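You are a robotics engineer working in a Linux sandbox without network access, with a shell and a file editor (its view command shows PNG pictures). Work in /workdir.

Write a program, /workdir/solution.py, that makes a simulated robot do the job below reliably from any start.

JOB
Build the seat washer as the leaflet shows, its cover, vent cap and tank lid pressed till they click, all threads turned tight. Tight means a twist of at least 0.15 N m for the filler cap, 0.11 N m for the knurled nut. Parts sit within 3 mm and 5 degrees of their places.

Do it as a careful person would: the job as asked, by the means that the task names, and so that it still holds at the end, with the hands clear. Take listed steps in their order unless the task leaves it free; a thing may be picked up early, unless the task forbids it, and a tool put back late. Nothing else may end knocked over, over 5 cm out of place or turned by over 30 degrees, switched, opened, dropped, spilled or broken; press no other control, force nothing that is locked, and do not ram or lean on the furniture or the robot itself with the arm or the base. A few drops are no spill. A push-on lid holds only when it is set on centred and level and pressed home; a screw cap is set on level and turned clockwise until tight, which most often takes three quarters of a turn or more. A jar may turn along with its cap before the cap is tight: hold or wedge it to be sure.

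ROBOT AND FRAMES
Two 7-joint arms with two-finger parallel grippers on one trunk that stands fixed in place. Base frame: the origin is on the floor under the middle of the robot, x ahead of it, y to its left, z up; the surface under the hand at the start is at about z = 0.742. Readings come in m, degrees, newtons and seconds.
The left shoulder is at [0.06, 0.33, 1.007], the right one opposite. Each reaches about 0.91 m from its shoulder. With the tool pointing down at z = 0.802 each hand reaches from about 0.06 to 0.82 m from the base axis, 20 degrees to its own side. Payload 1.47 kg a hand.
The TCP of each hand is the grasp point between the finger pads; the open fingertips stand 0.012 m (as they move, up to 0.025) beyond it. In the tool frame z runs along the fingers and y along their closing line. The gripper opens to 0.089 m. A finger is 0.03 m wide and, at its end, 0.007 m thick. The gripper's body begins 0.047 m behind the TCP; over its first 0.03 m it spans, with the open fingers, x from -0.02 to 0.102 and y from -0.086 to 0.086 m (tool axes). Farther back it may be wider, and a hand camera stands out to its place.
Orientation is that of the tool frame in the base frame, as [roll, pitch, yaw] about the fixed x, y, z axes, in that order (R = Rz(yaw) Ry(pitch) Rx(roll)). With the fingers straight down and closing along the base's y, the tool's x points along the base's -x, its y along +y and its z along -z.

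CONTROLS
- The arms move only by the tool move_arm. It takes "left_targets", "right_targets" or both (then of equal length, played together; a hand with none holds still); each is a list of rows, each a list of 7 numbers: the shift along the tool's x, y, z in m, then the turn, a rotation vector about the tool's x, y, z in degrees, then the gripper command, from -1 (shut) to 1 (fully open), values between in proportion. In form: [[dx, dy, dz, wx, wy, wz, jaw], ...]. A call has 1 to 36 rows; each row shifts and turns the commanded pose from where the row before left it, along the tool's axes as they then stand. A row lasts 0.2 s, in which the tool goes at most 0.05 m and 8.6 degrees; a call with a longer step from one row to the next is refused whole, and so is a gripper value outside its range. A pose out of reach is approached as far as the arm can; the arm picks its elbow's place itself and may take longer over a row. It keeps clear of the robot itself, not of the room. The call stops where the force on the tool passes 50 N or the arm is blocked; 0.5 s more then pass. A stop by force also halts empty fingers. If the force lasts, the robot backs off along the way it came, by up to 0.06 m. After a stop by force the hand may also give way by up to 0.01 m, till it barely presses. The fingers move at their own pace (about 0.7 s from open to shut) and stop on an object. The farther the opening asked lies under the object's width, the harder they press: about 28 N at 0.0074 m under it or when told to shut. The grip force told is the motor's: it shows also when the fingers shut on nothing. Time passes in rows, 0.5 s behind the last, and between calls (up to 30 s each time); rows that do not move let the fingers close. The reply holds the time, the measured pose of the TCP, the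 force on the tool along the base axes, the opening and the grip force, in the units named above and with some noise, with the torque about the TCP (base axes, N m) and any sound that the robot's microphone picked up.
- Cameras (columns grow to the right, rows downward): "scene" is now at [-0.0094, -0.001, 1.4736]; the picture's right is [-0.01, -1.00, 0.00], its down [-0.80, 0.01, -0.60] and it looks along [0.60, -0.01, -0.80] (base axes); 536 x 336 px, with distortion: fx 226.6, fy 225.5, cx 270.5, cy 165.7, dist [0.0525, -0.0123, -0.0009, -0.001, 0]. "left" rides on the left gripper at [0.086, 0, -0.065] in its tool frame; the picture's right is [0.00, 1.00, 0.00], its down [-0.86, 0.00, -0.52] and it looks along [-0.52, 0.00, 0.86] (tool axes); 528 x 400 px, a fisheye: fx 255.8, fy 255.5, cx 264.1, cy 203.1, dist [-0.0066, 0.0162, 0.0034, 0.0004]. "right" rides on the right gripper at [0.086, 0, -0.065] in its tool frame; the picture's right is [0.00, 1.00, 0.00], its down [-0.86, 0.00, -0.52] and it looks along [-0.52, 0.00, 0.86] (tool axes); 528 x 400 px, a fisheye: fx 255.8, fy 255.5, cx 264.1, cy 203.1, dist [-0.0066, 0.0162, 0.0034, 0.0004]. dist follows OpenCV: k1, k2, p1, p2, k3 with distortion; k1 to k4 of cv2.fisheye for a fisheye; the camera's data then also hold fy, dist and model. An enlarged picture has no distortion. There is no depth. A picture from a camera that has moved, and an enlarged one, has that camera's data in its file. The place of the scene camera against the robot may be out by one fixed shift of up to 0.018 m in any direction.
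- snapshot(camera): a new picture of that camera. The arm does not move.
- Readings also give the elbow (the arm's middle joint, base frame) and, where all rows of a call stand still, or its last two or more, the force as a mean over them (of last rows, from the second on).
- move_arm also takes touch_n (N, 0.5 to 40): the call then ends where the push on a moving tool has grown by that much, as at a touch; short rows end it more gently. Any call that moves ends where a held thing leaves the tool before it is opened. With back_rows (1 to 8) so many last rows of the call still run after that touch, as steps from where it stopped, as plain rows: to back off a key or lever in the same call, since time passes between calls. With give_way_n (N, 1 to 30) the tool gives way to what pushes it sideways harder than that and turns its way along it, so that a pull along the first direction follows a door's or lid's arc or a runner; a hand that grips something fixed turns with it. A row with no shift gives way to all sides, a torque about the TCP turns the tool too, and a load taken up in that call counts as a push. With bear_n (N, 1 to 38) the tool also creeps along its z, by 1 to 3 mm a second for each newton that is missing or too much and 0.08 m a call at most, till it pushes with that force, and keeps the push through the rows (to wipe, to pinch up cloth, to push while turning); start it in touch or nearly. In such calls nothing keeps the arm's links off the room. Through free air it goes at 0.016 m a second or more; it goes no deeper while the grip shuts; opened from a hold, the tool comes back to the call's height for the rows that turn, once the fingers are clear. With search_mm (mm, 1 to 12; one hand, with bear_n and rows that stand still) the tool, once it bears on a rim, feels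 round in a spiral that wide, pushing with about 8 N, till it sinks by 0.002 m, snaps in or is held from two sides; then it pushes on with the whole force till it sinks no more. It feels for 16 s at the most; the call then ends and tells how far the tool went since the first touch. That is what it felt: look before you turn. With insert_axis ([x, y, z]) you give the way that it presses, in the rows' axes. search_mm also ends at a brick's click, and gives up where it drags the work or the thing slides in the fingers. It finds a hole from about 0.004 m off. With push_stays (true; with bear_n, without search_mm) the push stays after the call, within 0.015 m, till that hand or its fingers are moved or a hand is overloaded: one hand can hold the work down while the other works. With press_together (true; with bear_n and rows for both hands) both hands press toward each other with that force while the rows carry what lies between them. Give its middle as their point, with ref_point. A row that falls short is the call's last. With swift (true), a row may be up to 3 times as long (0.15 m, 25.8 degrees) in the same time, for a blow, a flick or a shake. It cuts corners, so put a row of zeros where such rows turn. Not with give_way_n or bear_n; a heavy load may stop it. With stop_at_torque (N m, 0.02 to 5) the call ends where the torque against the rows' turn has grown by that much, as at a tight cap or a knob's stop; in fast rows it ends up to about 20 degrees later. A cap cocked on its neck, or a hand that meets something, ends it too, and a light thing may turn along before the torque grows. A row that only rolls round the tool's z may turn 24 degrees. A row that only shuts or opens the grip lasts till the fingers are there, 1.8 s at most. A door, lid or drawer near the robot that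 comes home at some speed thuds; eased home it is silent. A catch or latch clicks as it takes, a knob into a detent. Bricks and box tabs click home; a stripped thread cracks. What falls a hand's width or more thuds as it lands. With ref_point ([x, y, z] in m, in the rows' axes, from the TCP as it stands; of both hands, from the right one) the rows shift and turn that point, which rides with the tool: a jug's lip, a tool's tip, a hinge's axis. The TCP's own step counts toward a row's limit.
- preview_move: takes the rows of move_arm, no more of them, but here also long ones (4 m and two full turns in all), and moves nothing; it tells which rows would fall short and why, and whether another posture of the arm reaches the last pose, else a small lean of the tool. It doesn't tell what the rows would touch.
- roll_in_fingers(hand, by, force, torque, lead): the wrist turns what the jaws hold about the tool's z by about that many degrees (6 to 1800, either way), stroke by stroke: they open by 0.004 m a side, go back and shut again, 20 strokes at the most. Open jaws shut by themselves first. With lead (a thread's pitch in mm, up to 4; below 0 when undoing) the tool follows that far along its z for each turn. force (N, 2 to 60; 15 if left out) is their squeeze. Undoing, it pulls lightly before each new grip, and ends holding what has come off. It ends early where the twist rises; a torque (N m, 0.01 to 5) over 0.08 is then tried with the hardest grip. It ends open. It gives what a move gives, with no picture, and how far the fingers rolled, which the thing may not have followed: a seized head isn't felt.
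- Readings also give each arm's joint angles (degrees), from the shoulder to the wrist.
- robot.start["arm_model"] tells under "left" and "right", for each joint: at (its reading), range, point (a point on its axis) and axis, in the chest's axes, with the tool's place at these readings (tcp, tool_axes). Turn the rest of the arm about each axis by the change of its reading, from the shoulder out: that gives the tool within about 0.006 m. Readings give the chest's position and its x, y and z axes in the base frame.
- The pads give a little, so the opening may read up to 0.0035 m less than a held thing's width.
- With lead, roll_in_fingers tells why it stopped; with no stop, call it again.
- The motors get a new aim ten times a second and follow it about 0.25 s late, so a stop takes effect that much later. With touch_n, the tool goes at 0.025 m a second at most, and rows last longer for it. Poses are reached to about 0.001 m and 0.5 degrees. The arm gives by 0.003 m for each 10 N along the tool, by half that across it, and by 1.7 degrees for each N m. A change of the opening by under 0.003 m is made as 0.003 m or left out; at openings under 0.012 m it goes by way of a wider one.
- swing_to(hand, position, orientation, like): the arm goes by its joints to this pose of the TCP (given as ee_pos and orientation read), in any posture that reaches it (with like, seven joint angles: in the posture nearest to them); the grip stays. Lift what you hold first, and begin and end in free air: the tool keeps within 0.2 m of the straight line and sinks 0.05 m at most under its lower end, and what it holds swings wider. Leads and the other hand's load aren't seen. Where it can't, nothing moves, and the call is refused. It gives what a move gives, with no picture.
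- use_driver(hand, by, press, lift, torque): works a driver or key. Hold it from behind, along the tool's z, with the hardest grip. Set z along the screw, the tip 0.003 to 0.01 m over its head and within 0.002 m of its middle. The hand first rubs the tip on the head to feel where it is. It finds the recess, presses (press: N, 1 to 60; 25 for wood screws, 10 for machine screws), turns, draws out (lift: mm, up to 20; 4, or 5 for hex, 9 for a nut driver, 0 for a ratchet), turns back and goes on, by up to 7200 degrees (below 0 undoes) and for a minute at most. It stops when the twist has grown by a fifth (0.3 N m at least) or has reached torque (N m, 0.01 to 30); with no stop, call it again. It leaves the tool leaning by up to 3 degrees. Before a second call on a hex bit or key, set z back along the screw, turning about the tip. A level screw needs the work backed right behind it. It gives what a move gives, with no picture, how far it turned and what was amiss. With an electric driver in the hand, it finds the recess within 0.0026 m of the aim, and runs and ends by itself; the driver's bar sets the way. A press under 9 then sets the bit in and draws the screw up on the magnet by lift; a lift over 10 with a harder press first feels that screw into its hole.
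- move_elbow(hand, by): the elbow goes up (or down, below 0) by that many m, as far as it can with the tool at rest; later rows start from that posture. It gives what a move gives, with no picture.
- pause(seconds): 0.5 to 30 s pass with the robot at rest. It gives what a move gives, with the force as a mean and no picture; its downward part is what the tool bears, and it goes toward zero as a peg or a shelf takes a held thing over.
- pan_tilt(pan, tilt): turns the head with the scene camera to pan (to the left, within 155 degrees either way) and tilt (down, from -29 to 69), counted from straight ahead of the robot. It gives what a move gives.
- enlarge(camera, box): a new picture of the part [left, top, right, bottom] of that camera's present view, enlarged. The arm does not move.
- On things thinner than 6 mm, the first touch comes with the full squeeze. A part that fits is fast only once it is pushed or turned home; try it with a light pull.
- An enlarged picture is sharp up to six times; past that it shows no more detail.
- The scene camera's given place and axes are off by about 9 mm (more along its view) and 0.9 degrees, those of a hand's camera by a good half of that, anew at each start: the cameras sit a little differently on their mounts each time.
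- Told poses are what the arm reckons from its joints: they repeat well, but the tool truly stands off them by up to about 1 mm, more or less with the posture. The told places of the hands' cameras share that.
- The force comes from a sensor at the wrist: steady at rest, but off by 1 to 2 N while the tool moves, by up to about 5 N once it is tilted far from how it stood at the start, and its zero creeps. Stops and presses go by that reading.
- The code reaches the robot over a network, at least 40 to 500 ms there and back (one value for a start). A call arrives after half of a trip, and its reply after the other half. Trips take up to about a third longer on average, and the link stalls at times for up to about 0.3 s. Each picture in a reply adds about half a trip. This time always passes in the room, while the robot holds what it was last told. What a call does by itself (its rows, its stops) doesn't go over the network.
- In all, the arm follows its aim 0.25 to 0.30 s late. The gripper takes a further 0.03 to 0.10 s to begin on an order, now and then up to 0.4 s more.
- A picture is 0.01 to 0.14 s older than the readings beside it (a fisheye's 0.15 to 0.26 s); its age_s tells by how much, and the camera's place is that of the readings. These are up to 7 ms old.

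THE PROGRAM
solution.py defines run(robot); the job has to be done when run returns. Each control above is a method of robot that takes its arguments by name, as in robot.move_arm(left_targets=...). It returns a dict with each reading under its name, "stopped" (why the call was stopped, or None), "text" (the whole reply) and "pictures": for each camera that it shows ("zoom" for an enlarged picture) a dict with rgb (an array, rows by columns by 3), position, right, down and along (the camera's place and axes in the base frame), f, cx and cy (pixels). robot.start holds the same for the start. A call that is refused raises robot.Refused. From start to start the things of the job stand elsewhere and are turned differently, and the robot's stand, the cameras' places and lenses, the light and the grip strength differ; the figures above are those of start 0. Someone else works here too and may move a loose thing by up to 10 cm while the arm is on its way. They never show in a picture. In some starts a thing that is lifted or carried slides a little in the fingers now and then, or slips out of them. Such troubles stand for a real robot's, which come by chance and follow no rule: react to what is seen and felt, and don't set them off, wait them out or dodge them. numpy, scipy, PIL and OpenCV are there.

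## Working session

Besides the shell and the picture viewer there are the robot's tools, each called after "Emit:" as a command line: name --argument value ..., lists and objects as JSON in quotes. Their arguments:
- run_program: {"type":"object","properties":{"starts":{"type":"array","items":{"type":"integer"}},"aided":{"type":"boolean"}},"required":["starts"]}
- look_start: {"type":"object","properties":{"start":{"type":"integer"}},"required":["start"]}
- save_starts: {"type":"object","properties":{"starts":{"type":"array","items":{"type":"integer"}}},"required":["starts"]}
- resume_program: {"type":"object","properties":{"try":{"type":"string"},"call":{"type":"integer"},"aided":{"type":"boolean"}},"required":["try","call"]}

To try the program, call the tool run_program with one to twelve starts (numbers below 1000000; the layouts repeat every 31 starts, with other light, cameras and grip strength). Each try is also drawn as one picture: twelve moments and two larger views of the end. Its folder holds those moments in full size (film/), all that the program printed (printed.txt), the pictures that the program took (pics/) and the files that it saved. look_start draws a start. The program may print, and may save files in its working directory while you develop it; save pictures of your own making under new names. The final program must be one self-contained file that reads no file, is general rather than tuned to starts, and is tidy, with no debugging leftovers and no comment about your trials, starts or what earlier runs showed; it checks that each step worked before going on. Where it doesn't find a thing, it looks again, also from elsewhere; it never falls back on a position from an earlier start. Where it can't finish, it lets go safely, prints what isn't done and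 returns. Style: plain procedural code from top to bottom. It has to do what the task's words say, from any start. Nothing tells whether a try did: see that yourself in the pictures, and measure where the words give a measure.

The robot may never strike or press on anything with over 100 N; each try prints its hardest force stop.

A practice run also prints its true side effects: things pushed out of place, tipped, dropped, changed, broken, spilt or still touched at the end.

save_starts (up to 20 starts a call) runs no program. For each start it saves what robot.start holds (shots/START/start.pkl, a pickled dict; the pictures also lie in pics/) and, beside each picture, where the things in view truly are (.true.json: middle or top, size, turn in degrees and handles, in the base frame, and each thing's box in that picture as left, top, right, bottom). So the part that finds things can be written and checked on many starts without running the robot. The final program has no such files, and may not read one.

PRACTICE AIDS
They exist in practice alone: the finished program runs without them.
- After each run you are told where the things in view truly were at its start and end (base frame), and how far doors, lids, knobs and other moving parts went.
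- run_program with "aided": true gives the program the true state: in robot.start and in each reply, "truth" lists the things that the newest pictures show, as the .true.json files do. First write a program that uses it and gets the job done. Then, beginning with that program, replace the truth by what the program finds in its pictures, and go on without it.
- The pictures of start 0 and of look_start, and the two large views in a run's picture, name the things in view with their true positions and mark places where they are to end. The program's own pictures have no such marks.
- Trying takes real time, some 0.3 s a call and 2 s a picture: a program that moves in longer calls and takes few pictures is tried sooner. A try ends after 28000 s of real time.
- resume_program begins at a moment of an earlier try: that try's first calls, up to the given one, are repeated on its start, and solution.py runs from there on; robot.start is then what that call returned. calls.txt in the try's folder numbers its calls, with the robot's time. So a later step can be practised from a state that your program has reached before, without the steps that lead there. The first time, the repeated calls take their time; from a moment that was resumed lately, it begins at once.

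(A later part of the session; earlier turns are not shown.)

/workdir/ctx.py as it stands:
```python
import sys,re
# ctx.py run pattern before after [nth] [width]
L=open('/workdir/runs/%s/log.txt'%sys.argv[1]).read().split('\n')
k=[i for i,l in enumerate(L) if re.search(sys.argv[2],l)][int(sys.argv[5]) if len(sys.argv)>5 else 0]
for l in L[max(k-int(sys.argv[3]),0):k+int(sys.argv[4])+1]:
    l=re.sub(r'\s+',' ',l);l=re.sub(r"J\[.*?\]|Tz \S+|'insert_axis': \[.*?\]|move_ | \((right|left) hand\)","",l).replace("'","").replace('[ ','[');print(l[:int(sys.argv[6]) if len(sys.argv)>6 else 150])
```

```bash
cd /workdir && python3 ctx.py 045_start129 '!!! second' 22 22 0 170; cat src/i_main*
```

```text
#46 picture right
 washer 1.0 119 d[0.2 -0.34 -0.1 ] r[0.09 0.18 -0.04] [687.6 -182.85 741.9 ] tilt 0.2 yaw -3.8
 sight first seal 0.93 d[-0.08 -0.36 0.26] r[0.47 0.17 -0. ] [593.11 -176.31 766.47] tilt 0.7 yaw 176.4
 seated first seal 0.93 d[-0.78 0.34 0.26] r[0.47 0.17 -0. ]
=== checkpoint second seal call 46
#47 104s R 7 [591.1, -176.3, 992.0] F [0.2, 0.3, 0.3]  g 33.5 0.1 
PLAN second seal RELAY 36 left pinch 25.8 back 0 tilt 8 from [662. 199. 742.] roll -45 to [622. -46. 742.] roll -69
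#48 112s swing R 0 [380.5, -500.1, 1042.1] F [0.2, 0.0, 0.4]  g 33.5 0.2  
#49 115s swing L 0 [662.6, 198.9, 991.9] F [0.0, 0.2, -0.3]  g 88.9 0.2  
#50 116s L 3 [662.7, 199.0, 992.1] F [0.0, 0.3, -0.2]  g 40.3 0.1 
#51 picture left
 search clean 1 0.00 
 search cap 1 0.35 [757.22 100.15 742. ] tilt 0.0 yaw -2.4
#52 119s L 5 [662.0, 199.4, 871.9] F [-0.1, 0.1, -0.2]  g 40.3 0.0 
#53 123s L 20 {touch_n: 5} [662.5, 198.7, 784.6] F [-0.1, 0.3, -0.2]  g 40.3 0.0  
#54 picture left
 sight second seal 0.98 d[1.89 -0.21 1.75] r[0.13 0.14 -0. ] [664.13 199.07 743.75] tilt 0.2 yaw 0.0
#55 126s L 7 {touch_n: 5} [664.1, 198.5, 772.3] F [0.0, 0.2, -0.3]  g 40.3 0.0 
#56 128s L 5 [664.1, 198.4, 772.5] F [0.0, 0.3, 0.3]  g 23.7 3.4 
#57 130s L 5 [664.6, 198.6, 802.8] F [-0.1, 0.2, -0.4]  g 23.7 3.3 
#58 132s L 11 [622.0, -46.2, 906.7] F [-0.2, 0.2, -0.1]  g 23.7 3.2  
#59 136s L 24 {touch_n: 5} [622.5, -47.1, 864.9] F [-0.2, 0.1, 1.4]  g 23.1 1.8  stopped in row 11: TOUCH 
!!! second seal: the arm was stopped on its way
#60 137s L 5 [621.9, -46.4, 894.4] F [0.1, 0.2, -0.2]  g 23.1 2.3 
#61 140s L 9 [665.6, 199.0, 906.3] F [0.0, 0.1, -0.1]  g 23.1 2.2  
#62 145s L 23 {touch_n: 5} [664.6, 199.5, 802.6] F [0.0, 0.1, -0.2]  g 23.1 2.2  
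#63 picture left
 held second seal 0.86 d[2.52 0.08 -6.64] r[-0.14 0.34 0.07]
#64 147s L 4 [663.3, 201.8, 774.2] F [-0.1, 0.1, -0.2]  g 23.1 1.9 
#65 149s L 9 {touch_n: 2.5} [663.4, 201.6, 770.0] F [-0.2, 0.2, 0.3]  g 23.1 1.9  stopped in row 4: TOUCH 
#66 150s L 3 [663.4, 201.6, 770.0] F [0.1, 0.2, 0.0]  g 34.1 0.0 
#67 152s L 4 [663.7, 201.8, 792.7] F [-0.1, 0.3, -0.2]  g 34.1 0.0 
#68 154s L 8 [664.3, 202.0, 992.1] F [-0.1, 0.2, -0.1]  g 34.1 0.1 
SEEK base
#69 156s swing L 0 [379.7, 499.8, 1042.0] F [0.1, -0.2, -0.1]  g 34.1 0.1  
#70 159s swing R 0 [639.5, -182.1, 1016.5] F [0.6, 0.1, 0.1]  g 33.5 0.0  
#71 161s R 3 [639.4, -182.9, 1016.7] F [0.2, -0.2, 0.1]  g 88.9 0.0 
#72 picture right
#73 163s swing R 0 [540.0, -93.2, 1017.0] F [0.1, 0.0, 0.1]  g 88.9 0.0  
#74 165s R 3 [540.0, -93.2, 1017.0] F [0.1, -0.1, 0.2]  g 88.9 0.0 
#75 picture right
#76 168s swing R 0 [671.4, -271.3, 1016.5] F [0.2, -0.2, 0.0]  g 88.9 0.1  
#77 170s R 3 [671.7, -272.5, 1016.4] F [0.3, -0.2, 0.1]  g 88.9 0.1 
#78 picture right
 search clean 1 0.75 [639.63 -4.73 742. ] tilt 0.0 yaw -2.4
# ---------------------------------------------------------------- the job

def put_back():
    """Sets the held part down where it came from, or on a free place if it has been stood upright or there is no room."""
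    held, others, places = now["held"], bodies(now["held"].name), []
    for place in free_places(held.name, others):
        poses = np.array([shift(*place) @ turn(Z * (bearing(held_pose()[:3, 0]) + yaw)) for yaw in range(0, 360, 20)])
        cost = costs(held.hand, tool_for(poses), held.pinch.width + 8, others, place, 30, 25, 90)
        places.append((cost.min(), poses[cost.argmin()]))
    places = [pose for _, pose in sorted(places, key=lambda place: place[0])]
    if lying(held.start) or held.start[2, 3] < FLOOR + 8:
        places.insert(0 if lying(held.start) == lying(held_pose()) else 2, held.start)
    places = [pose for pose in places if within_room(pose, 30)] or [held.start]
    set_down(min(places, key=lambda pose: failures(tool_for(raised(pose, 30))[None])))


def clear_hands():
    """Puts down what is held and takes both hands up."""
    held = now["held"]
    if held and holding(held.hand, held.pinch):
        put_back()
    elif held:
        things[held.name]["pose"] = shift(*held_pose()[:2, 3], FLOOR)
        now.update(held=None, lost=held.name)
    for hand in sorted(SIDE, key=lambda hand: -tool(hand)[2, 3]):
        if now["reply"][hand + "_grasp_force"] > 0.5:
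            grip(hand, opening(hand) + 10)
        withdraw(hand)
        if tool(other(hand))[2, 3] < FLOOR + HIGH - 10:
            park(hand)


def fit(step):
    """Does one step of the leaflet, starting it afresh when something goes wrong."""
    now.update(step=step.name, failed=[])
    for _ in range(10):
        try:
            clear_hands()
            for name in (now["lost"], None if step.name in things else step.name):
                if name:
                    seek(name)
                if name == step.name:
                    things[name]["fitted"] = name in now["fast"] or sits_right(step, step.rest)
            now["lost"] = None
            if not things[step.name]["fitted"]:
                put_on(step)
            if step.fastening == "click":
                click(step)
            if step.fastening == "thread":
                screw(step)
            return
        except (Trouble, now["robot"].Refused) as trouble:
            print(f"{step.name}: {trouble}")
    raise Impasse(f"the {step.name} can't be fitted")


def check_catches():
    """Presses once more if a catch was heard to come open; the vent passes the push on to the cover."""
    for step in STEPS:
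        if step.name in ("vent", "lid") and now["catches"] < len(CLICKS):
            fit(step)
    if now["catches"] < len(CLICKS):
        raise Impasse("a catch has come open")


def stand_clear():
    """Lets go of everything and parks the hands."""
    for _ in range(4):
        try:
            clear_hands()
            for hand in SIDE:
                park(hand)
            return
        except (Trouble, now["robot"].Refused) as trouble:
            print(f"parking the hands: {trouble}")


def run(robot):
    things.clear()
    now.update(robot=robot, reply=robot.start, mount={}, mat={}, told={}, asked=dict.fromkeys(SIDE, FULLY_OPEN),
               step=None, held=None, lost=None, failed=[], fast=set(), catches=0)
    to_do = [step.name for step in STEPS] + ["the last check"]
    try:
        for hand in SIDE:
            calibrate(hand)
        survey()
        for step in STEPS:
            fit(step)
            to_do.remove(step.name)
        check_catches()
        to_do.clear()
    except (Impasse, Trouble, robot.Refused) as trouble:
        print(f"Giving up: {trouble}.")
    stand_clear()
    print("Not done: " + ", ".join(to_do) if to_do else "The seat washer is built.")
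```

```bash
cd /workdir && python3 ctx.py 045_start149 'checkpoint nozzle' 0 330 0 170 | tail -n +128 | grep -v 'picture\|swing' | grep -v 'g 88'; cat src/f_rescue*; grep -n -A8 '"nozzle"' src/b_models.py; grep -n -A8 'def fingertip\|def hand_balls' src/*.py
```

```text
 askew nozzle 0.79 [414.2 -138.61 755.28] tilt 93.7 yaw 99.6
#610 1349s R 10 {touch_n: 5} [476.5, -127.4, 773.9] F [0.0, 0.2, -0.5]  g 61.6 0.1  
#611 1351s R 5 [476.7, -127.4, 774.2] F [-0.2, 0.1, -0.2]  g 52.4 15.7 
#612 1352s R 4 [476.6, -127.1, 802.7] F [-0.2, 0.2, -0.6]  g 45.3 0.1 stopped in row 3: the held thing left the tool 
!!! nozzle: it slipped out of the fingers
#613 1354s R 7 [476.5, -127.5, 992.3] F [0.0, 0.2, -0.5]  g 45.3 0.0 
SEEK nozzle
 search nozzle 3 0.30 [290.91 -68.82 742. ] tilt 0.0 yaw 106.5
 fallen nozzle [468. -129. 764.] 0.79 [419.49 -137.16 756.48] tilt 97.0 yaw 100.3
 sought nozzle [419.49 -137.16 760.35] tilt 97.0 yaw 100.3
PLAN nozzle RELAY 28 right pinch 54.2 back 0 tilt 75 from [419. -137. 760.] roll -14 to [483. -123. 741.] roll 77
#633 1413s R 3 [482.9, -124.4, 992.1] F [-0.2, 0.3, -0.8]  g 61.6 0.1 
#635 1415s R 5 [482.6, -124.9, 871.8] F [-0.1, 0.4, -0.7]  g 61.6 0.1 
#636 1419s R 16 {touch_n: 5} [482.6, -124.9, 803.6] F [-0.2, 0.5, -0.6]  g 61.6 0.1  
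 sight nozzle 0.63 d[0.03 -0.41 -0.51] r[0.06 -0.06 0.03] [419.52 -137.57 759.85] tilt 96.9 yaw 100.3
 askew nozzle 0.81 [419.34 -137.57 755.91] tilt 94.2 yaw 99.9
#638 1422s R 10 {touch_n: 5} [481.4, -126.8, 774.1] F [-0.3, 0.4, -0.6]  g 61.6 0.1  
#639 1424s R 5 [481.5, -126.8, 774.4] F [-0.2, 0.2, -0.4]  g 51.5 13.6 
#640 1426s R 5 [481.4, -126.9, 796.4] F [-0.4, 0.3, -0.6]  g 45.5 0.2 stopped in row 3: the held thing left the tool 
!!! nozzle: it slipped out of the fingers
#641 1428s R 8 [480.7, -126.5, 991.6] F [-0.2, 0.2, -0.8]  g 45.5 0.0 
SEEK nozzle
 search nozzle 3 0.27 [470.83 -138.78 742. ] tilt 0.0 yaw -3.7
 fallen nozzle [471. -129. 764.] 0.78 [423.18 -137.79 756.8 ] tilt 96.4 yaw 100.9
 sought nozzle [423.18 -137.79 759.65] tilt 96.4 yaw 100.9
PLAN nozzle RELAY 28 right pinch 54.2 back 0 tilt 75 from [423. -138. 760.] roll -14 to [483. -123. 741.] roll 77
#661 1487s R 3 [485.8, -124.2, 992.2] F [-0.2, 0.3, -0.7]  g 62.1 0.0 
#663 1489s R 5 [486.0, -124.5, 872.1] F [-0.4, 0.4, -0.6]  g 62.1 0.0 
#664 1493s R 16 {touch_n: 5} [487.0, -125.5, 803.9] F [-0.2, 0.4, -0.7]  g 62.1 0.1  
 sight nozzle 0.62 d[-0.07 -0.23 -1.35] r[0.07 -0.14 -0.04] [423.1 -138.02 758.3 ] tilt 96.2 yaw 100.8
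 askew nozzle 0.79 [422.91 -138.19 755.46] tilt 93.6 yaw 100.6
#666 1497s R 10 {touch_n: 5} [486.0, -127.4, 774.5] F [-0.1, 0.3, -0.6]  g 62.1 0.1  
#667 1499s R 5 [486.1, -127.4, 774.8] F [-0.1, 0.4, -0.6]  g 53.1 19.8 
#668 1500s R 5 [487.0, -127.9, 804.7] F [-0.1, 0.4, -0.9]  g 53.1 19.5 
#669 1505s R 20 [475.5, -144.9, 980.5] F [-1.1, 0.5, 0.9]  g 53.1 16.7  
#670 1512s R 32 {touch_n: 5} [475.3, -146.6, 834.5] F [-1.3, 0.3, 1.0]  g 53.1 16.8  
 held nozzle 0.82 d[-0.23 -1.52 0.11] r[0.3 0.11 1.04]
#672 1514s R 3 [475.6, -146.2, 820.9] F [-1.4, 0.4, 0.9]  g 53.1 16.6 
#673 1518s R 13 {touch_n: 2.5} [476.7, -146.8, 804.3] F [-1.2, 0.2, 1.4]  g 52.9 15.5  stopped in row 11: TOUCH 
#674 1519s R 3 [476.6, -146.7, 804.3] F [-1.4, 0.3, 1.4]  g 62.8 0.0 
#675 1521s R 5 [476.3, -146.6, 834.3] F [-1.4, 0.3, 1.1]  g 62.8 0.0 
PLAN nozzle final 17 right pinch 54.2 back 0 tilt 0 from [483. -123. 741.] roll 44 to [594. -140. 767.] roll -20
#676 1523s R 7 [474.9, -146.6, 991.8] F [-1.4, 0.4, 1.1]  g 62.8 0.2 
#678 1528s R 3 [482.5, -122.9, 992.5] F [-0.5, 0.4, -0.2]  g 68.8 0.0 
#680 1530s R 5 [482.3, -123.3, 872.0] F [-0.5, 0.5, -0.3]  g 68.8 0.1 
#681 1532s R 6 {touch_n: 5} [482.9, -122.9, 856.5] F [-0.5, 0.6, -0.3]  g 68.8 0.0 
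 sight nozzle 0.84 d[0.28 -1.29 1.12] r[-0.02 0.08 -0.22] [483.05 -124.51 742.62] tilt 0.1 yaw 159.8
#683 1535s R 10 {touch_n: 5} [483.1, -124.5, 826.2] F [-0.3, 0.5, -0.3]  g 68.8 0.0  
#684 1537s R 5 [483.2, -124.4, 826.4] F [-0.3, 0.5, -0.1]  g 53.6 21.9 
#685 1538s R 4 [482.9, -124.7, 856.0] F [-0.3, 0.4, -0.5]  g 53.6 22.4 
#686 1542s R 15 [593.6, -139.1, 1005.0] F [-0.3, 0.4, -0.5]  g 53.6 22.0  
#687 1548s R 27 {touch_n: 5} [594.2, -139.8, 882.3] F [-0.6, 0.5, -0.5]  g 53.6 21.4  
 washer 0.79 84 d[-0.52 0.65 1.45] r[0.16 0.03 0.69] [645.55 -139.51 743.45] tilt 0.2 yaw -89.8
 held nozzle 0.94 d[1.03 -0.35 0.22] r[0.35 1.09 -0.44]
#689 1551s R 4 {touch_n: 5} [594.5, -139.8, 877.3] F [-0.3, 0.4, -0.5]  g 53.6 22.5 
#690 1554s R 8 {touch_n: 3} [594.7, -140.2, 854.1] F [-0.2, 0.6, -0.2]  g 53.6 21.9 stopped in row 8: TOUCH 
#691 1556s R 7 {bear_n: 8, } [595.3, -139.8, 853.9] F [-3.5, 0.2, 7.8]  g 53.6 22.0 
 pressed nozzle [d[1.3 0.47 2.41] r[0.29 -0.18 -0.18]]
#692 1558s R 3 [595.2, -139.8, 854.0] F [-0.3, 0.6, -0.4]  g 62.8 0.1 
#693 1559s R 5 [594.5, -140.1, 882.2] F [-0.3, 0.3, -0.2]  g 62.8 0.1 
 washer 0.76 83 d[0.11 0.3 1.46] r[0.22 0.01 0.05] [645.66 -139.21 743.46] tilt 0.2 yaw -89.7
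 sight nozzle 0 d[0. 0. 0.] r[-0. 0. 0.] [593.71 -139.54 767.47] tilt 0.2 yaw 75.3
 askew nozzle 0.54 [610. -149.97 785.54] tilt 24.8 yaw 97.4
 seated nozzle 0.54 d[16.34 -10.43 18.07] r[-3.66 -24.64 8.05]
#695 1564s R 12 [586.0, -141.1, 952.3] F [-0.3, 0.5, -0.3]  g 62.8 0.1  
#697 1567s R 12 [594.8, -139.8, 882.3] F [-0.4, 0.4, -0.3]  g 62.8 0.0  
 washer 0.86 170 d[-0.33 -0.14 1.42] r[0.26 0.28 -0.15] [645.33 -139.35 743.42] tilt 0.4 yaw -89.9
 sight nozzle 0.89 d[1.09 0.4 -0.53] r[0.55 -0.85 -0.87] [594.53 -138.47 767.14] tilt 1.0 yaw 89.3
 seated nozzle 0.89 d[1.09 1.1 -0.53] r[0.55 -0.85 -0.87]
#698 1570s R 6 [595.4, -139.3, 991.7] F [-0.3, 0.6, -0.2]  g 62.8 0.1 
!!! The seat washer is built.

# ---------------------------------------------------------------- planning for parts that have fallen
# A fallen part is pinched wherever the fingers get at it. A round one offers its whole side and, if it is short,
# its two ends; the others offer these faces. breadth is half the width of a flat one; a wall has an offset from the axis.

CLASPS = {
    "clean": [Pinch(58.6, 0, 94, 0, 8, 46), Pinch(32, 98, 114, None, 8)],
    "strainer": [Pinch(30.8, 15, 23, None, 6), Pinch(22.5, 1, 14, None, 6)],
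    "waste": [Pinch(59, 0, 96, 0, 8, 46), Pinch(2.8, 60, 96, 90, 8, 26, 44.8), Pinch(9, 71, 87, None, 9)],
    "lid": [Pinch(16.3, 13, 27, 0, 8, 25), Pinch(52.4, 13, 27, 90, 8, 7), Pinch(58.7, 7, 11, 0, 8, 45)],
    "nozzle": [Pinch(54.2, 64, 79, 0, 8, 7), Pinch(16.3, 52, 79, 90, 8, 14), Pinch(19.2, 0, 42, None, 8)],
}
SNUG = 8          # the leeway of the fingers round a fallen part
MOST_SLANT = 46   # how far from level they may close


def faces_of(kind):
    """The pinches for a fallen part, each with frames midway between the pads, which close along their y."""
    model, found = SHAPES[kind], []
    for pinch in CLASPS.get(kind, [PINCHES[kind][0]._replace(low=0)]):
        closings = range(0, 360, 15) if pinch.closing is None else (pinch.closing, pinch.closing + 180)
        found.append((pinch, [turn(Z * (closing - 90)) @ shift(0, offset, (pinch.low + pinch.high) / 2)
                              for closing in closings for offset in {pinch.offset, -pinch.offset}]))
    if kind not in OBLONG and model["height"] < 40:
        half = 0.7 * model["radius"]
        found.append((Pinch(model["height"], -half, half, None, 7, half),
                      [shift(z=model["height"] / 2) @ turn(X * quarter) for quarter in (90, -90)]))
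    return found


def clasps(kind, pinch, frames):
    """Holds from all sides in which the pads lap over a part's faces, and how weak each of them is."""
    half, tips = (pinch.high - pinch.low) / 2, []
    for angle, aside, depth in product(range(0, 360, 15), (0, 8, -8, 15, -15), (4, 7, 11, 17, 26)):
        edge = np.abs(turn(Y * angle)[:3, 2]) @ (pinch.breadth, 0, half)
        tips.append(turn(Y * angle) @ shift(aside, 0, depth - edge))
    spots = np.array([(x * pinch.breadth, 0, z * half) for x, z in product(np.linspace(-1, 1, 9), repeat=2)])
    x, _, z = np.array([carry(inverse(tip), spots) for tip in tips]).T
    lap = np.minimum(np.minimum(15.5 - np.abs(x), -z), z + 36).max(0)
    tips, lap = np.array(tips)[lap > 3.4], lap[lap > 3.4]
    tips = np.concatenate([frame @ tips for frame in frames])
    lever = np.linalg.norm((tips @ shift(z=-8))[:, :3, 3] - bulk_of(kind), axis=1)
    return tips @ shift(z=-fingertip(pinch.width)), np.tile(30 / np.minimum(lap, 10), len(frames)) + lever / 8


def awkwardness(poses, gap):
    """How bad each pose of the tool is by its tilt alone; it is ruled out if the hand would touch the table."""
    (points, radii), (tilt, slant) = balls_at(poses, gap), tilts(poses)
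    possible = (tilt < 76) & (slant < MOST_SLANT) & ((points[..., 2] - radii).min(1) > FLOOR + 2)
    return np.where(possible, (tilt / 25) ** 2 + (slant / 15) ** 2, np.inf)


def resting_ways(kind):
    """The poses in which a part can be let go over the table, each with the cost of what is then left to do.

    It may be on its foot, on its rim so that it rocks onto its foot, on a side or on its head.
    """
    model = SHAPES[kind]
    rocking = np.degrees(np.arctan2(model["solids"][0, 3], bulk_of(kind)[2])) - 18
    leans = {0: 0, 90: 25, 180: 40} | ({rocking: 8} if rocking > 25 else {})
    if kind in EITHER_WAY:
        leans |= {180: 0, 180 - rocking: 8}
    ways = []
    for lean, cost in leans.items():
        for roll in range(0, 360 if lean % 180 else 1, 90 if kind in OBLONG else 15):
            way_up = turn(Y * lean) @ turn(Z * roll)
            way_up = shift(*-carry(way_up, Z * model["height"] / 2)[:2], FLOOR - lowest(model, way_up)) @ way_up
            ways.append((raised(way_up, 4 if cost else 0), cost))
    return ways


def ways_to_rescue(name, others):
    """Plans to take a fallen part, each for a way of setting it down but not yet for a place; the cheapest first."""
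    kind, start, plans = things[name]["kind"], things[name]["pose"], []
    for (pinch, frames), back in product(faces_of(kind), (0, 30)):
        gap, (holds, weak) = pinch.width + SNUG, clasps(kind, pinch, frames)
        good = np.isfinite(awkwardness(start @ holds, gap))
        good[good] = passes(kind, start, holds[good], gap, back)
        if not good.any():
            continue
        holds = holds[good]
        weak = weak[good] + (tilts(start @ holds)[1] / 15) ** 2 + back / 10
        leaving = [(rest, awkwardness(rest @ holds, gap) + cost) for rest, cost in resting_ways(kind)]
        for hand in SIDE:
            taking = weak + np.max([costs(hand, start @ holds @ shift(z=-z), gap + 1, others, middle_of(name), 40, 25, MOST_SLANT)
                                    for z in {0, back}], 0)
            plans += [Plan(taking[k] + cost[k], name, hand, pinch, holds[k], start, rest, back, True)
                      for rest, cost in leaving for k in np.argsort(taking + cost)[:3]]
    return sorted((plan for plan in plans if np.isfinite(plan.cost)), key=lambda plan: plan.cost)


def plan_rescue(name, others, keep_off=()):
    """Plans to set a fallen part down on a free place: standing, or else so that it can be stood up next."""
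    kind, best = things[name]["kind"], Plan(np.inf)
    places = free_places(name, [*others, *keep_off])
    for plan in ways_to_rescue(name, others)[:600]:
        gap = plan.pinch.width + SNUG
        if plan.cost > best.cost - 5 or not passes(kind, plan.goal, plan.hold[None], gap, plan.back)[0]:
            continue
        for place in places:
            stops = np.array([shift(*place[:2]) @ turn(Z * yaw) @ plan.goal for yaw in range(0, 360, 20)])
            cost = plan.cost + np.max([costs(plan.hand, stops @ plan.hold @ shift(z=-z), gap, others, place + Z * 20, 30, 99, MOST_SLANT)
                                       for z in {0, plan.back}], 0)
            if abs(plan.goal[2, 2]) < 0.1:   # it is stood up from the side of its top, which should face the robot
                cost += np.abs(wrap(bearing(stops[:, :3, 2].T) - 180)) / 25
            for k in np.argsort(cost):
                if cost[k] < best.cost and gap_to(others, carry(raised(stops[k], 20), SHAPES[kind]["edges"][:, :3])).min() > 8:
                    best = plan._replace(cost=cost[k], goal=stops[k])
    return best


# ---------------------------------------------------------------- choosing the next move

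def plan_aside(step, others, keep_off=()):
    """Plans to set a step's part down on a free place."""
    start, plan = things[step.name]["pose"], Plan(np.inf)
    if step.name == "cover" or not lying(start):
        plan = plan_relay(step, others, keep_off)
    if plan.cost > HARD:
        plan = cheapest([plan, plan_rescue(step.name, others, keep_off)])
    return plan


def plan_part(step, others):
    """Plans to take a step's part to its place, or else to a better start. Returns whether it gets to its place too."""
    start, direct = things[step.name]["pose"], Plan(np.inf)
    if step.name == "cover" or not lying(start):
        direct = plan_move(step.name, start, place_of(step), step.entry, others, 60)   # any steeper, the hand hides the place
    if direct.cost > EASY:
        aside = plan_aside(step, others)
        if aside.cost < direct.cost - 10:
            return aside, False
    return direct, True


def plan_ahead(step):
    """Before the washer grows by a tall part: plans to fetch out any part that would be hard to get at behind it."""
    base, pose = body("base")
    for later in STEPS[STEPS.index(step) + 1:] if SHAPES[kind_of(step.name)]["height"] > 60 else []:
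        if later.name in things and distance(base["solids"], carry(inverse(pose), middle_of(later.name))) < 120:
            cost = plan_part(later, at_its_turn(later))[0].cost
            if cost > HARD - 10:
                aside = plan_aside(later, bodies(later.name))
                if aside.cost < min(cost - 15, HARD):
                    return aside
    return None


def plan_step(step):
    """The next move toward a step; where its part is hemmed in, that is to set a neighbour aside."""
    early = plan_ahead(step)
    if early:
        return early, False
    plan, final = plan_part(step, bodies(step.name))
    round_it = (shape([tube(90, 0, 100)], [ring(90, 0)]), shift(*middle_of(step.name)[:2], FLOOR))
    for later in STEPS[STEPS.index(step) + 1:]:
        if plan.cost > HARD and later.name in things and np.linalg.norm(middle_of(later.name) - middle_of(step.name)) < 190:
            without = plan_part(step, bodies(step.name, later.name))[0]
            if without.cost < plan.cost - 15:
                aside = plan_aside(later, bodies(later.name), [round_it])
                if aside.cost < plan.cost - 15:
                    plan, final = aside._replace(cost=max(aside.cost, without.cost)), False
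    if not np.isfinite(plan.cost):
        now["lost"] = step.name
        raise Trouble("no hand can get at it")
    return plan, final
45:OBLONG = ("clean", "waste", "lid", "nozzle")    # the other parts are round
46-EITHER_WAY = ("seal", "nut", "foam", "float")   # these have no top or bottom
47-
48-SHAPES = {
49-    "base": shape(
50-        [block(135, 70, 0, 24), tube(25.1, 22, 48, 3), tube(14, 22, 45.5, 3.6, HOLDER), block(14, 9, 22, 30, at=SWITCH)]
51-        + [block(34, 51, 22, 48, 3.8, at) for at in POCKETS] + [tube(5, 22, 31.5, at=at) for at in POCKETS]
52-        + [block(30, 5, 22, 32, at=(at[0], y)) for at in POCKETS for y in (-42.4, 42.4)],
53-        [oblong(135, 69.8, 22.6, 14, cut=12), ring(22.7, 48.2), ring(24.95, 48.2),
--
90:    "nozzle": shape([tube(9.5, 0, 45), block(18, 7.7, 45, 62), block(26.6, 7.7, 62, 79), block(25, 4.1, 79, 87.5)],
91-                    [oblong(25, 4, 87.7, 8), oblong(25.2, 4.3, 80.5, 8), oblong(26.9, 7.8, 78.1, 6, cut=2), ring(9.75, 0.5, 20)]
92-                    + [line((s * 9.8, t * 7.7, 45), (s * 27, t * 7.7, 72.4), 6) for s in (-1, 1) for t in (-1, 1)],
93-                    [(9.7, 1, 40)]),
94-    "stand": shape([tube(22.2, 0, 5), tube(15, 5, 26.5, 4.5)], [ring(22.2, 4.7), ring(15, 26.4), ring(10.5, 26.4)],
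95-                   [(15, 6, 26)]),
96-}
97-
98-
src/b_models.py:106:def fingertip(gap):
src/b_models.py-107-    """How far the fingertips stand beyond the TCP; the linkage swings them out as they close."""
src/b_models.py-108-    return np.sqrt(55 ** 2 - (gap / 2 - 9) ** 2) - 29.9
src/b_models.py-109-
src/b_models.py-110-
src/b_models.py-111-def hand_shape(gap):
src/b_models.py-112-    """The fingers and the body as the hand's own camera sees them."""
src/b_models.py-113-    tip, edges = fingertip(gap), []
src/b_models.py-114-    solids = [block(20, 50, -120, -44), block(37, 50, -300, -77), block(13, 18, -110, -73, at=(-41, 0))]
--
src/b_models.py:130:def hand_balls(gap):
src/b_models.py-131-    """Balls (x, y, z, radius) that fill the hand: fingers, linkage, body, wrist and camera."""
src/b_models.py-132-    tip, balls = fingertip(gap), []
src/b_models.py-133-    for s in (-1, 1):
src/b_models.py-134-        pad = s * gap / 2
src/b_models.py-135-        balls += [(x, pad + s * 3.5, tip - z, 3.5) for x in (-12.5, -4, 4, 12.5) for z in (3.5, 14, 26)]
src/b_models.py-136-        balls += [(x, pad + s * 10, tip - z, 4.5) for x in (-3, 3) for z in (13, 25)]
src/b_models.py-137-        balls += [(x, pad + s * y, tip - z, r) for x in (-7, 7) for y, z, r in ((9, 41, 9), (19, 52, 10), (30, 62, 12))]
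src/b_models.py-138-        balls += [(x, s * y, -62, 15) for x in (-6, 6) for y in (12, 36)] + [(0, s * 13, -110, 38)]
```

```bash
cd /workdir && cat sp.py; python3 sp.py 045_start149 553,581,609 3 1.0
```

```text
exec(open('/workdir/dv.py').read())
a=sys.argv
ids=[int(x) for x in a[2].split(',')]
showpics(a[1],ids,cols=int(a[3]) if len(a)>3 else min(3,len(ids)),sc=float(a[4]) if len(a)>4 else 1,dots=not(len(a)>5))
```

View /workdir/v.png

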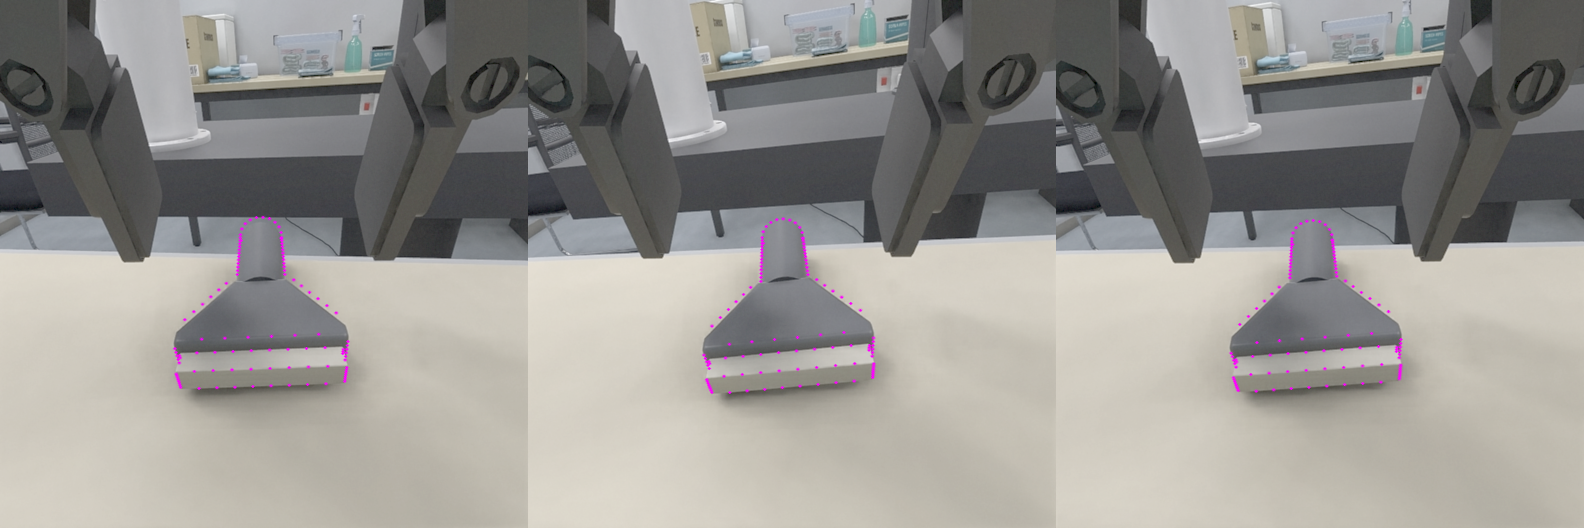

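```bash
cd /workdir && python3 ctx.py 045_start133 'checkpoint clean' 0 260 0 170 | grep -v 'picture\|swing' | grep -v 'g 88' | head -120
```

```text
=== checkpoint clean call 373
#374 861s L 5 [683.0, 55.4, 1002.3] F [0.4, 0.2, -1.2]  g 30.0 0.0 
PLAN clean final 13 left pinch 32 back 0 tilt 0 from [680. 328. 742.] roll -67 to [682. 150. 775.] roll -58
#376 866s L 3 [679.5, 328.1, 991.6] F [0.7, 0.0, -1.0]  g 45.6 0.1 
#378 869s L 5 [679.6, 328.3, 897.9] F [0.5, 0.3, -1.0]  g 46.0 0.1 
#379 871s L 5 {touch_n: 5} [679.9, 328.2, 888.0] F [0.7, 0.4, -0.9]  g 45.6 0.1 
 sight clean 0.84 d[-1.49 -0.06 0.56] r[-0.28 -0.03 -0.18] [678.11 327.96 742.56] tilt 0.3 yaw 97.4
#381 874s L 9 {touch_n: 5} [678.1, 328.5, 865.1] F [0.3, 0.3, -0.8]  g 45.6 0.1  
#382 877s L 5 [677.8, 328.5, 865.3] F [-0.2, 0.0, -0.4]  g 30.8 27.2 
#383 879s L 5 [677.6, 328.6, 895.7] F [0.3, 0.3, -1.9]  g 30.8 27.7 
#384 881s L 9 [678.4, 270.6, 1030.4] F [0.3, 0.1, -1.2]  g 23.6 0.2  stopped in row 5: the held thing left the tool {heard: thud}
!!! clean: it slipped out of the fingers
SEEK clean
 search clean 3 0.09 [663.06 400.56 742. ] tilt 0.0 yaw 170.3
 fallen clean [676. 399. 787.] 0.78 [681.52 394.36 774.38] tilt 92.5 yaw 96.4
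 sought clean [681.52 394.36 775.22] tilt 92.5 yaw 96.4
PLAN clean RELAY 74 left pinch 32 back 0 tilt 75 from [682. 394. 775.] roll -106 to [524. 237. 741.] roll -61
#404 946s L 3 [666.7, 511.5, 992.0] F [0.4, -0.5, -1.4]  g 39.6 0.0 
#406 949s L 5 [666.5, 512.0, 871.8] F [0.3, -0.7, -1.2]  g 39.6 0.1 
#407 951s L 9 {touch_n: 5} [666.8, 511.5, 839.6] F [0.2, -0.8, -1.3]  g 39.6 0.0  
 sight clean 0.64 d[-1.95 -0.19 -0.76] r[-0.1 0.04 -0.3 ] [679.57 394.17 774.46] tilt 92.6 yaw 94.9
 askew clean 0.78 [681.4 394.45 775.57] tilt 93.4 yaw 123.5
#409 955s L 16 {touch_n: 5} [665.9, 512.0, 818.2] F [0.6, -0.4, -0.6]  g 39.6 0.0  stopped in row 7: TOUCH 
!!! clean: the fingers met something
#410 957s L 7 [664.9, 511.6, 992.2] F [0.2, -0.4, -1.1]  g 39.6 0.0 
PLAN clean RELAY 135 left pinch 32 back 0 tilt 105 from [681. 394. 776.] roll -94 to [581. 297. 775.] roll 4
#412 962s L 3 [665.0, 510.7, 992.5] F [0.9, 0.2, -0.4]  g 39.6 0.0 
#414 965s L 5 [664.7, 510.9, 872.1] F [1.0, 0.4, -0.7]  g 39.6 0.0 
#415 968s L 9 {touch_n: 5} [665.3, 510.9, 840.7] F [0.6, 0.2, -0.5]  g 39.6 0.0  
 sight clean 0.66 d[-0.12 1.09 -0.69] r[0.19 -0.01 -0.24] [681.29 395.54 774.87] tilt 93.2 yaw 125.1
 askew clean 0.95 [680.26 395.58 773.39] tilt 92.4 yaw 93.4
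#417 972s L 15 {touch_n: 5} [666.6, 512.2, 787.7] F [0.6, 0.5, -0.5]  g 39.6 0.1  
#418 975s L 5 [666.6, 512.2, 787.8] F [0.8, 0.5, -0.5]  g 31.6 26.9 
#419 976s L 5 [666.6, 512.2, 818.0] F [1.0, 0.3, -1.3]  g 31.6 27.4 
#420 980s L 13 [463.9, 296.8, 844.7] F [0.5, 0.2, -2.0]  g 31.6 28.0  
#421 982s L 7 {touch_n: 5} [464.0, 296.8, 824.6] F [0.5, 0.1, -1.7]  g 31.6 27.4 
 held clean 1.0 d[-0.4 -0.51 1.96] r[-0.29 -1.67 -0.4 ]
#423 985s L 4 [464.1, 296.6, 808.6] F [0.3, 0.1, -1.8]  g 31.6 27.6 
#424 988s L 13 {touch_n: 2.5} [463.9, 297.0, 790.0] F [0.4, 0.4, -0.6]  g 31.6 27.9  stopped in row 12: TOUCH 
#425 990s L 3 [463.9, 297.0, 790.0] F [0.2, 0.2, -0.8]  g 40.0 0.1 
#426 992s L 5 [463.8, 297.1, 821.0] F [0.5, 0.0, -0.9]  g 40.0 0.0 
SEEK clean
#427 994s L 7 [463.5, 297.0, 992.4] F [0.3, 0.0, -1.1]  g 40.0 0.2 
 search clean 3 0.17 [522.81 302.05 742. ] tilt 0.0 yaw -0.7
 fallen clean [533. 299. 781.] 0.65 [582.8 296.51 772.66] tilt 90.9 yaw 43.2
 fallen clean [634. 189. 818.] 0.68 [535.63 249.09 769.2 ] tilt 90.1 yaw 175.8
 sought clean [535.63 249.09 771.94] tilt 90.1 yaw 175.8
PLAN clean RELAY 60 left pinch 32 back 0 tilt 105 from [536. 249. 772.] roll -87 to [581. 297. 775.] roll 4
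#456 1101s L 3 [536.2, 365.5, 992.1] F [1.3, -0.1, -0.7]  g 40.4 0.1 
 search clean 1 0.23 [544.39 298.55 742. ] tilt 0.0 yaw -0.4
#458 1104s L 5 [536.0, 366.0, 872.5] F [1.1, 0.2, -0.4]  g 40.4 0.1 
#459 1107s L 9 {touch_n: 5} [536.3, 365.6, 837.2] F [1.2, 0.0, -0.7]  g 40.4 0.1  
 sight clean 0.71 d[-0.76 4.7 0.71] r[-0.15 0.35 -0.01] [534.87 253.8 772.65] tilt 90.2 yaw 160.5
 askew clean 0.83 [533.37 251.37 775.45] tilt 90.6 yaw 128.4
#461 1112s L 13 {touch_n: 5} [534.3, 367.9, 793.8] F [1.0, 0.1, -0.5]  g 40.4 0.1  
#462 1114s L 5 [534.3, 367.9, 793.8] F [1.1, 0.1, -0.2]  g 23.6 0.1 
#463 1116s L 3 [534.3, 367.9, 793.8] F [1.1, 0.1, -0.2]  g 23.6 0.1 
#464 1117s L 3 [534.3, 367.9, 793.8] F [1.2, 0.0, -0.2]  g 23.6 0.1 
#465 1119s L 3 [534.3, 367.9, 793.8] F [1.0, 0.0, -0.2]  g 23.6 0.1 
#466 1120s L 3 [534.3, 367.9, 793.8] F [1.0, 0.0, -0.3]  g 40.4 0.1 
!!! clean: the fingers missed it
#467 1123s L 8 [533.7, 367.9, 992.0] F [0.9, -0.1, -0.6]  g 40.4 0.0 
PLAN clean RELAY 68 left pinch 32 back 0 tilt 75 from [533. 251. 775.] roll -103 to [524. 237. 741.] roll -61
#469 1129s L 3 [534.6, 369.3, 991.5] F [0.6, -0.8, -1.1]  g 40.4 0.2 
#471 1132s L 5 [534.0, 369.5, 872.1] F [0.6, -0.7, -1.4]  g 40.4 0.1 
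#472 1134s L 9 {touch_n: 5} [534.8, 369.4, 840.2] F [0.4, -0.8, -1.1]  g 40.4 0.0  
 sight clean 0 d[0. 0. 0.] r[-0. -0. 0.] [533.37 251.37 775.45] tilt 90.6 yaw 128.4
 askew clean 0 [533.37 251.37 775.45] tilt 90.6 yaw 128.4
!!! clean: it isnt where it was
#474 1138s L 7 [534.9, 369.7, 992.6] F [0.1, -0.7, -1.0]  g 40.4 0.1 
SEEK clean
 search clean 3 0.13 [540.58 298.45 742. ] tilt 0.0 yaw 89.8
 fallen clean [534. 298. 781.] 0.70 [583.32 296.17 772.7 ] tilt 90.9 yaw -50.5
 sought clean [583.32 296.17 773.28] tilt 90.9 yaw -50.5
PLAN clean RELAY 26 right pinch 32 back 0 tilt 45 from [583. 296. 773.] roll -71 to [524. -18. 741.] roll 68
#495 1206s R 3 [457.9, 297.8, 992.2] F [0.6, 0.9, -1.0]  g 40.0 0.1 
#497 1209s R 5 [457.8, 297.6, 872.2] F [0.6, 0.7, -0.6]  g 40.0 0.0 
#498 1211s R 9 {touch_n: 5} [458.2, 297.0, 839.1] F [0.8, 0.9, -0.8]  g 40.0 0.0  
 sight clean 0.64 d[-1.67 -0.19 -1.81] r[0.11 0.19 -0.05] [581.66 295.99 771.47] tilt 90.7 yaw -54.4
 askew clean 0 [581.66 295.99 771.47] tilt 90.7 yaw -54.4
#500 1217s R 17 {touch_n: 5} [456.2, 297.5, 778.1] F [0.6, 0.7, -0.6]  g 40.0 0.0  
#501 1220s R 5 [456.2, 297.6, 778.3] F [0.5, 0.6, -0.6]  g 32.0 27.5 
#502 1222s R 5 [455.6, 298.0, 808.6] F [0.6, 0.8, -1.4]  g 32.0 27.7 
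#503 1227s R 23 [518.6, -10.5, 940.3] F [0.2, -0.9, -1.9]  g 32.0 27.5  
#504 1230s R 11 {touch_n: 5} [518.8, -10.6, 895.8] F [0.3, -0.8, -1.9]  g 32.0 27.2  
 held clean 0.67 d[-2.09 -0.45 1.48] r[-0.16 -1.49 -0.56]
#506 1233s R 3 [519.0, -11.2, 881.9] F [0.6, -0.6, -1.9]  g 32.0 27.1 
#507 1236s R 13 {touch_n: 2.5} [519.2, -10.9, 867.6] F [0.3, -1.0, -1.0]  g 32.0 27.6  stopped in row 10: TOUCH 
#508 1237s R 3 [519.2, -10.9, 867.7] F [0.3, -0.6, -0.8]  g 40.4 0.0 
#509 1239s R 5 [518.7, -10.6, 898.4] F [0.3, -0.7, -0.7]  g 40.4 0.1 
PLAN clean final 11 left pinch 58.6 back 0 tilt 0 from [524. -18. 741.] roll 67 to [682. 150. 775.] roll 17
#510 1243s R 5 [518.5, -10.1, 991.7] F [0.5, -0.3, -0.8]  g 40.4 0.0 
#513 1251s L 3 [523.4, -18.4, 991.7] F [1.0, -0.2, -0.7]  g 72.8 0.0 
#515 1254s L 5 [523.3, -18.1, 891.1] F [0.6, -0.2, -0.8]  g 72.8 0.0 
#516 1256s L 5 {touch_n: 5} [523.2, -18.3, 881.5] F [0.7, 0.0, -0.9]  g 72.8 0.1 
 sight clean 0.92 d[-2.86 0.36 0.93] r[-0.23 0.25 -1.99] [520.75 -17.96 741.73] tilt 0.3 yaw -62.0
#518 1260s L 15 {touch_n: 5} [520.8, -17.8, 831.7] F [0.7, -0.1, -0.9]  g 72.8 0.0  
#519 1263s L 5 [520.7, -17.6, 831.9] F [0.7, 0.3, -0.9]  g 58.8 27.4 
#520 1265s L 5 [520.3, -17.3, 862.5] F [0.7, 0.0, -1.7]  g 58.8 27.3 
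#521 1268s L 12 [681.0, 150.5, 998.2] F [0.7, -0.2, -1.4]  g 58.8 27.5  
#522 1274s L 24 {touch_n: 5} [681.6, 150.4, 890.2] F [0.6, -0.1, -1.8]  g 58.8 27.7  
 washer 0.84 107 d[-0.23 0.59 0.45] r[0.02 -0.24 0.11] [683.68 56.52 742.45] tilt 0.2 yaw -88.5
 held clean 0.86 d[1.73 0.27 -1.07] r[-0.05 0.74 -0.53]
#524 1276s L 4 {touch_n: 5} [680.5, 150.7, 883.0] F [0.8, 0.0, -1.8]  g 58.8 27.4 
#525 1279s L 6 {touch_n: 3} [680.0, 150.6, 865.0] F [0.2, -0.2, -0.9]  g 58.8 26.9 stopped in row 6: TOUCH 
#526 1281s L 6 {bear_n: 10, } [679.9, 150.4, 864.8] F [-5.7, 1.5, 9.3]  g 58.8 27.7 
 pressed clean [d[0.37 -0.32 0.53] r[-0.06 -0.17 0.17]]
#527 1284s L 3 [679.8, 150.4, 864.9] F [0.5, -0.1, -0.9]  g 66.8 0.0 
#528 1286s L 6 [679.8, 150.3, 897.9] F [0.7, -0.1, -0.8]  g 66.8 0.0 
 washer 0.85 126 d[0.14 -0.3 0.55] r[-0.05 -0.26 -0.04] [683.82 56.23 742.55] tilt 0.3 yaw -88.6
 sight clean 0.85 d[0.02 0.27 0.81] r[0.28 0.54 -0.2 ] [680.66 150.49 775.98] tilt 0.4 yaw -88.8
 seated clean 0.85 d[-0.68 0.27 0.81] r[0.28 0.54 -0.2 ]
=== checkpoint strainer call 529
#530 1288s L 5 [680.5, 150.7, 992.1] F [0.9, 0.0, -0.8]  g 66.8 0.1 
PLAN strainer final 27 left pinch 30.8 back 0 tilt 12 from [797. 204. 742.] roll -22 to [681. 150. 875.] roll 3
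#532 1292s L 3 [797.3, 203.9, 991.6] F [0.8, -0.7, -0.9]  g 44.8 0.0 
#534 1295s L 5 [797.7, 204.1, 872.0] F [0.9, -0.2, -0.9]  g 44.8 0.1 
#535 1299s L 17 {touch_n: 5} [797.0, 204.0, 800.0] F [0.8, -0.5, -0.9]  g 44.8 0.0  
 sight strainer 0.98 d[-1.67 0.11 0.84] r[0.02 0.06 0. ] [795.65 203.98 742.84] tilt 0.1 yaw 0.0
#537 1302s L 7 {touch_n: 5} [795.8, 204.0, 786.9] F [0.6, -0.1, -1.0]  g 44.8 0.1 
```

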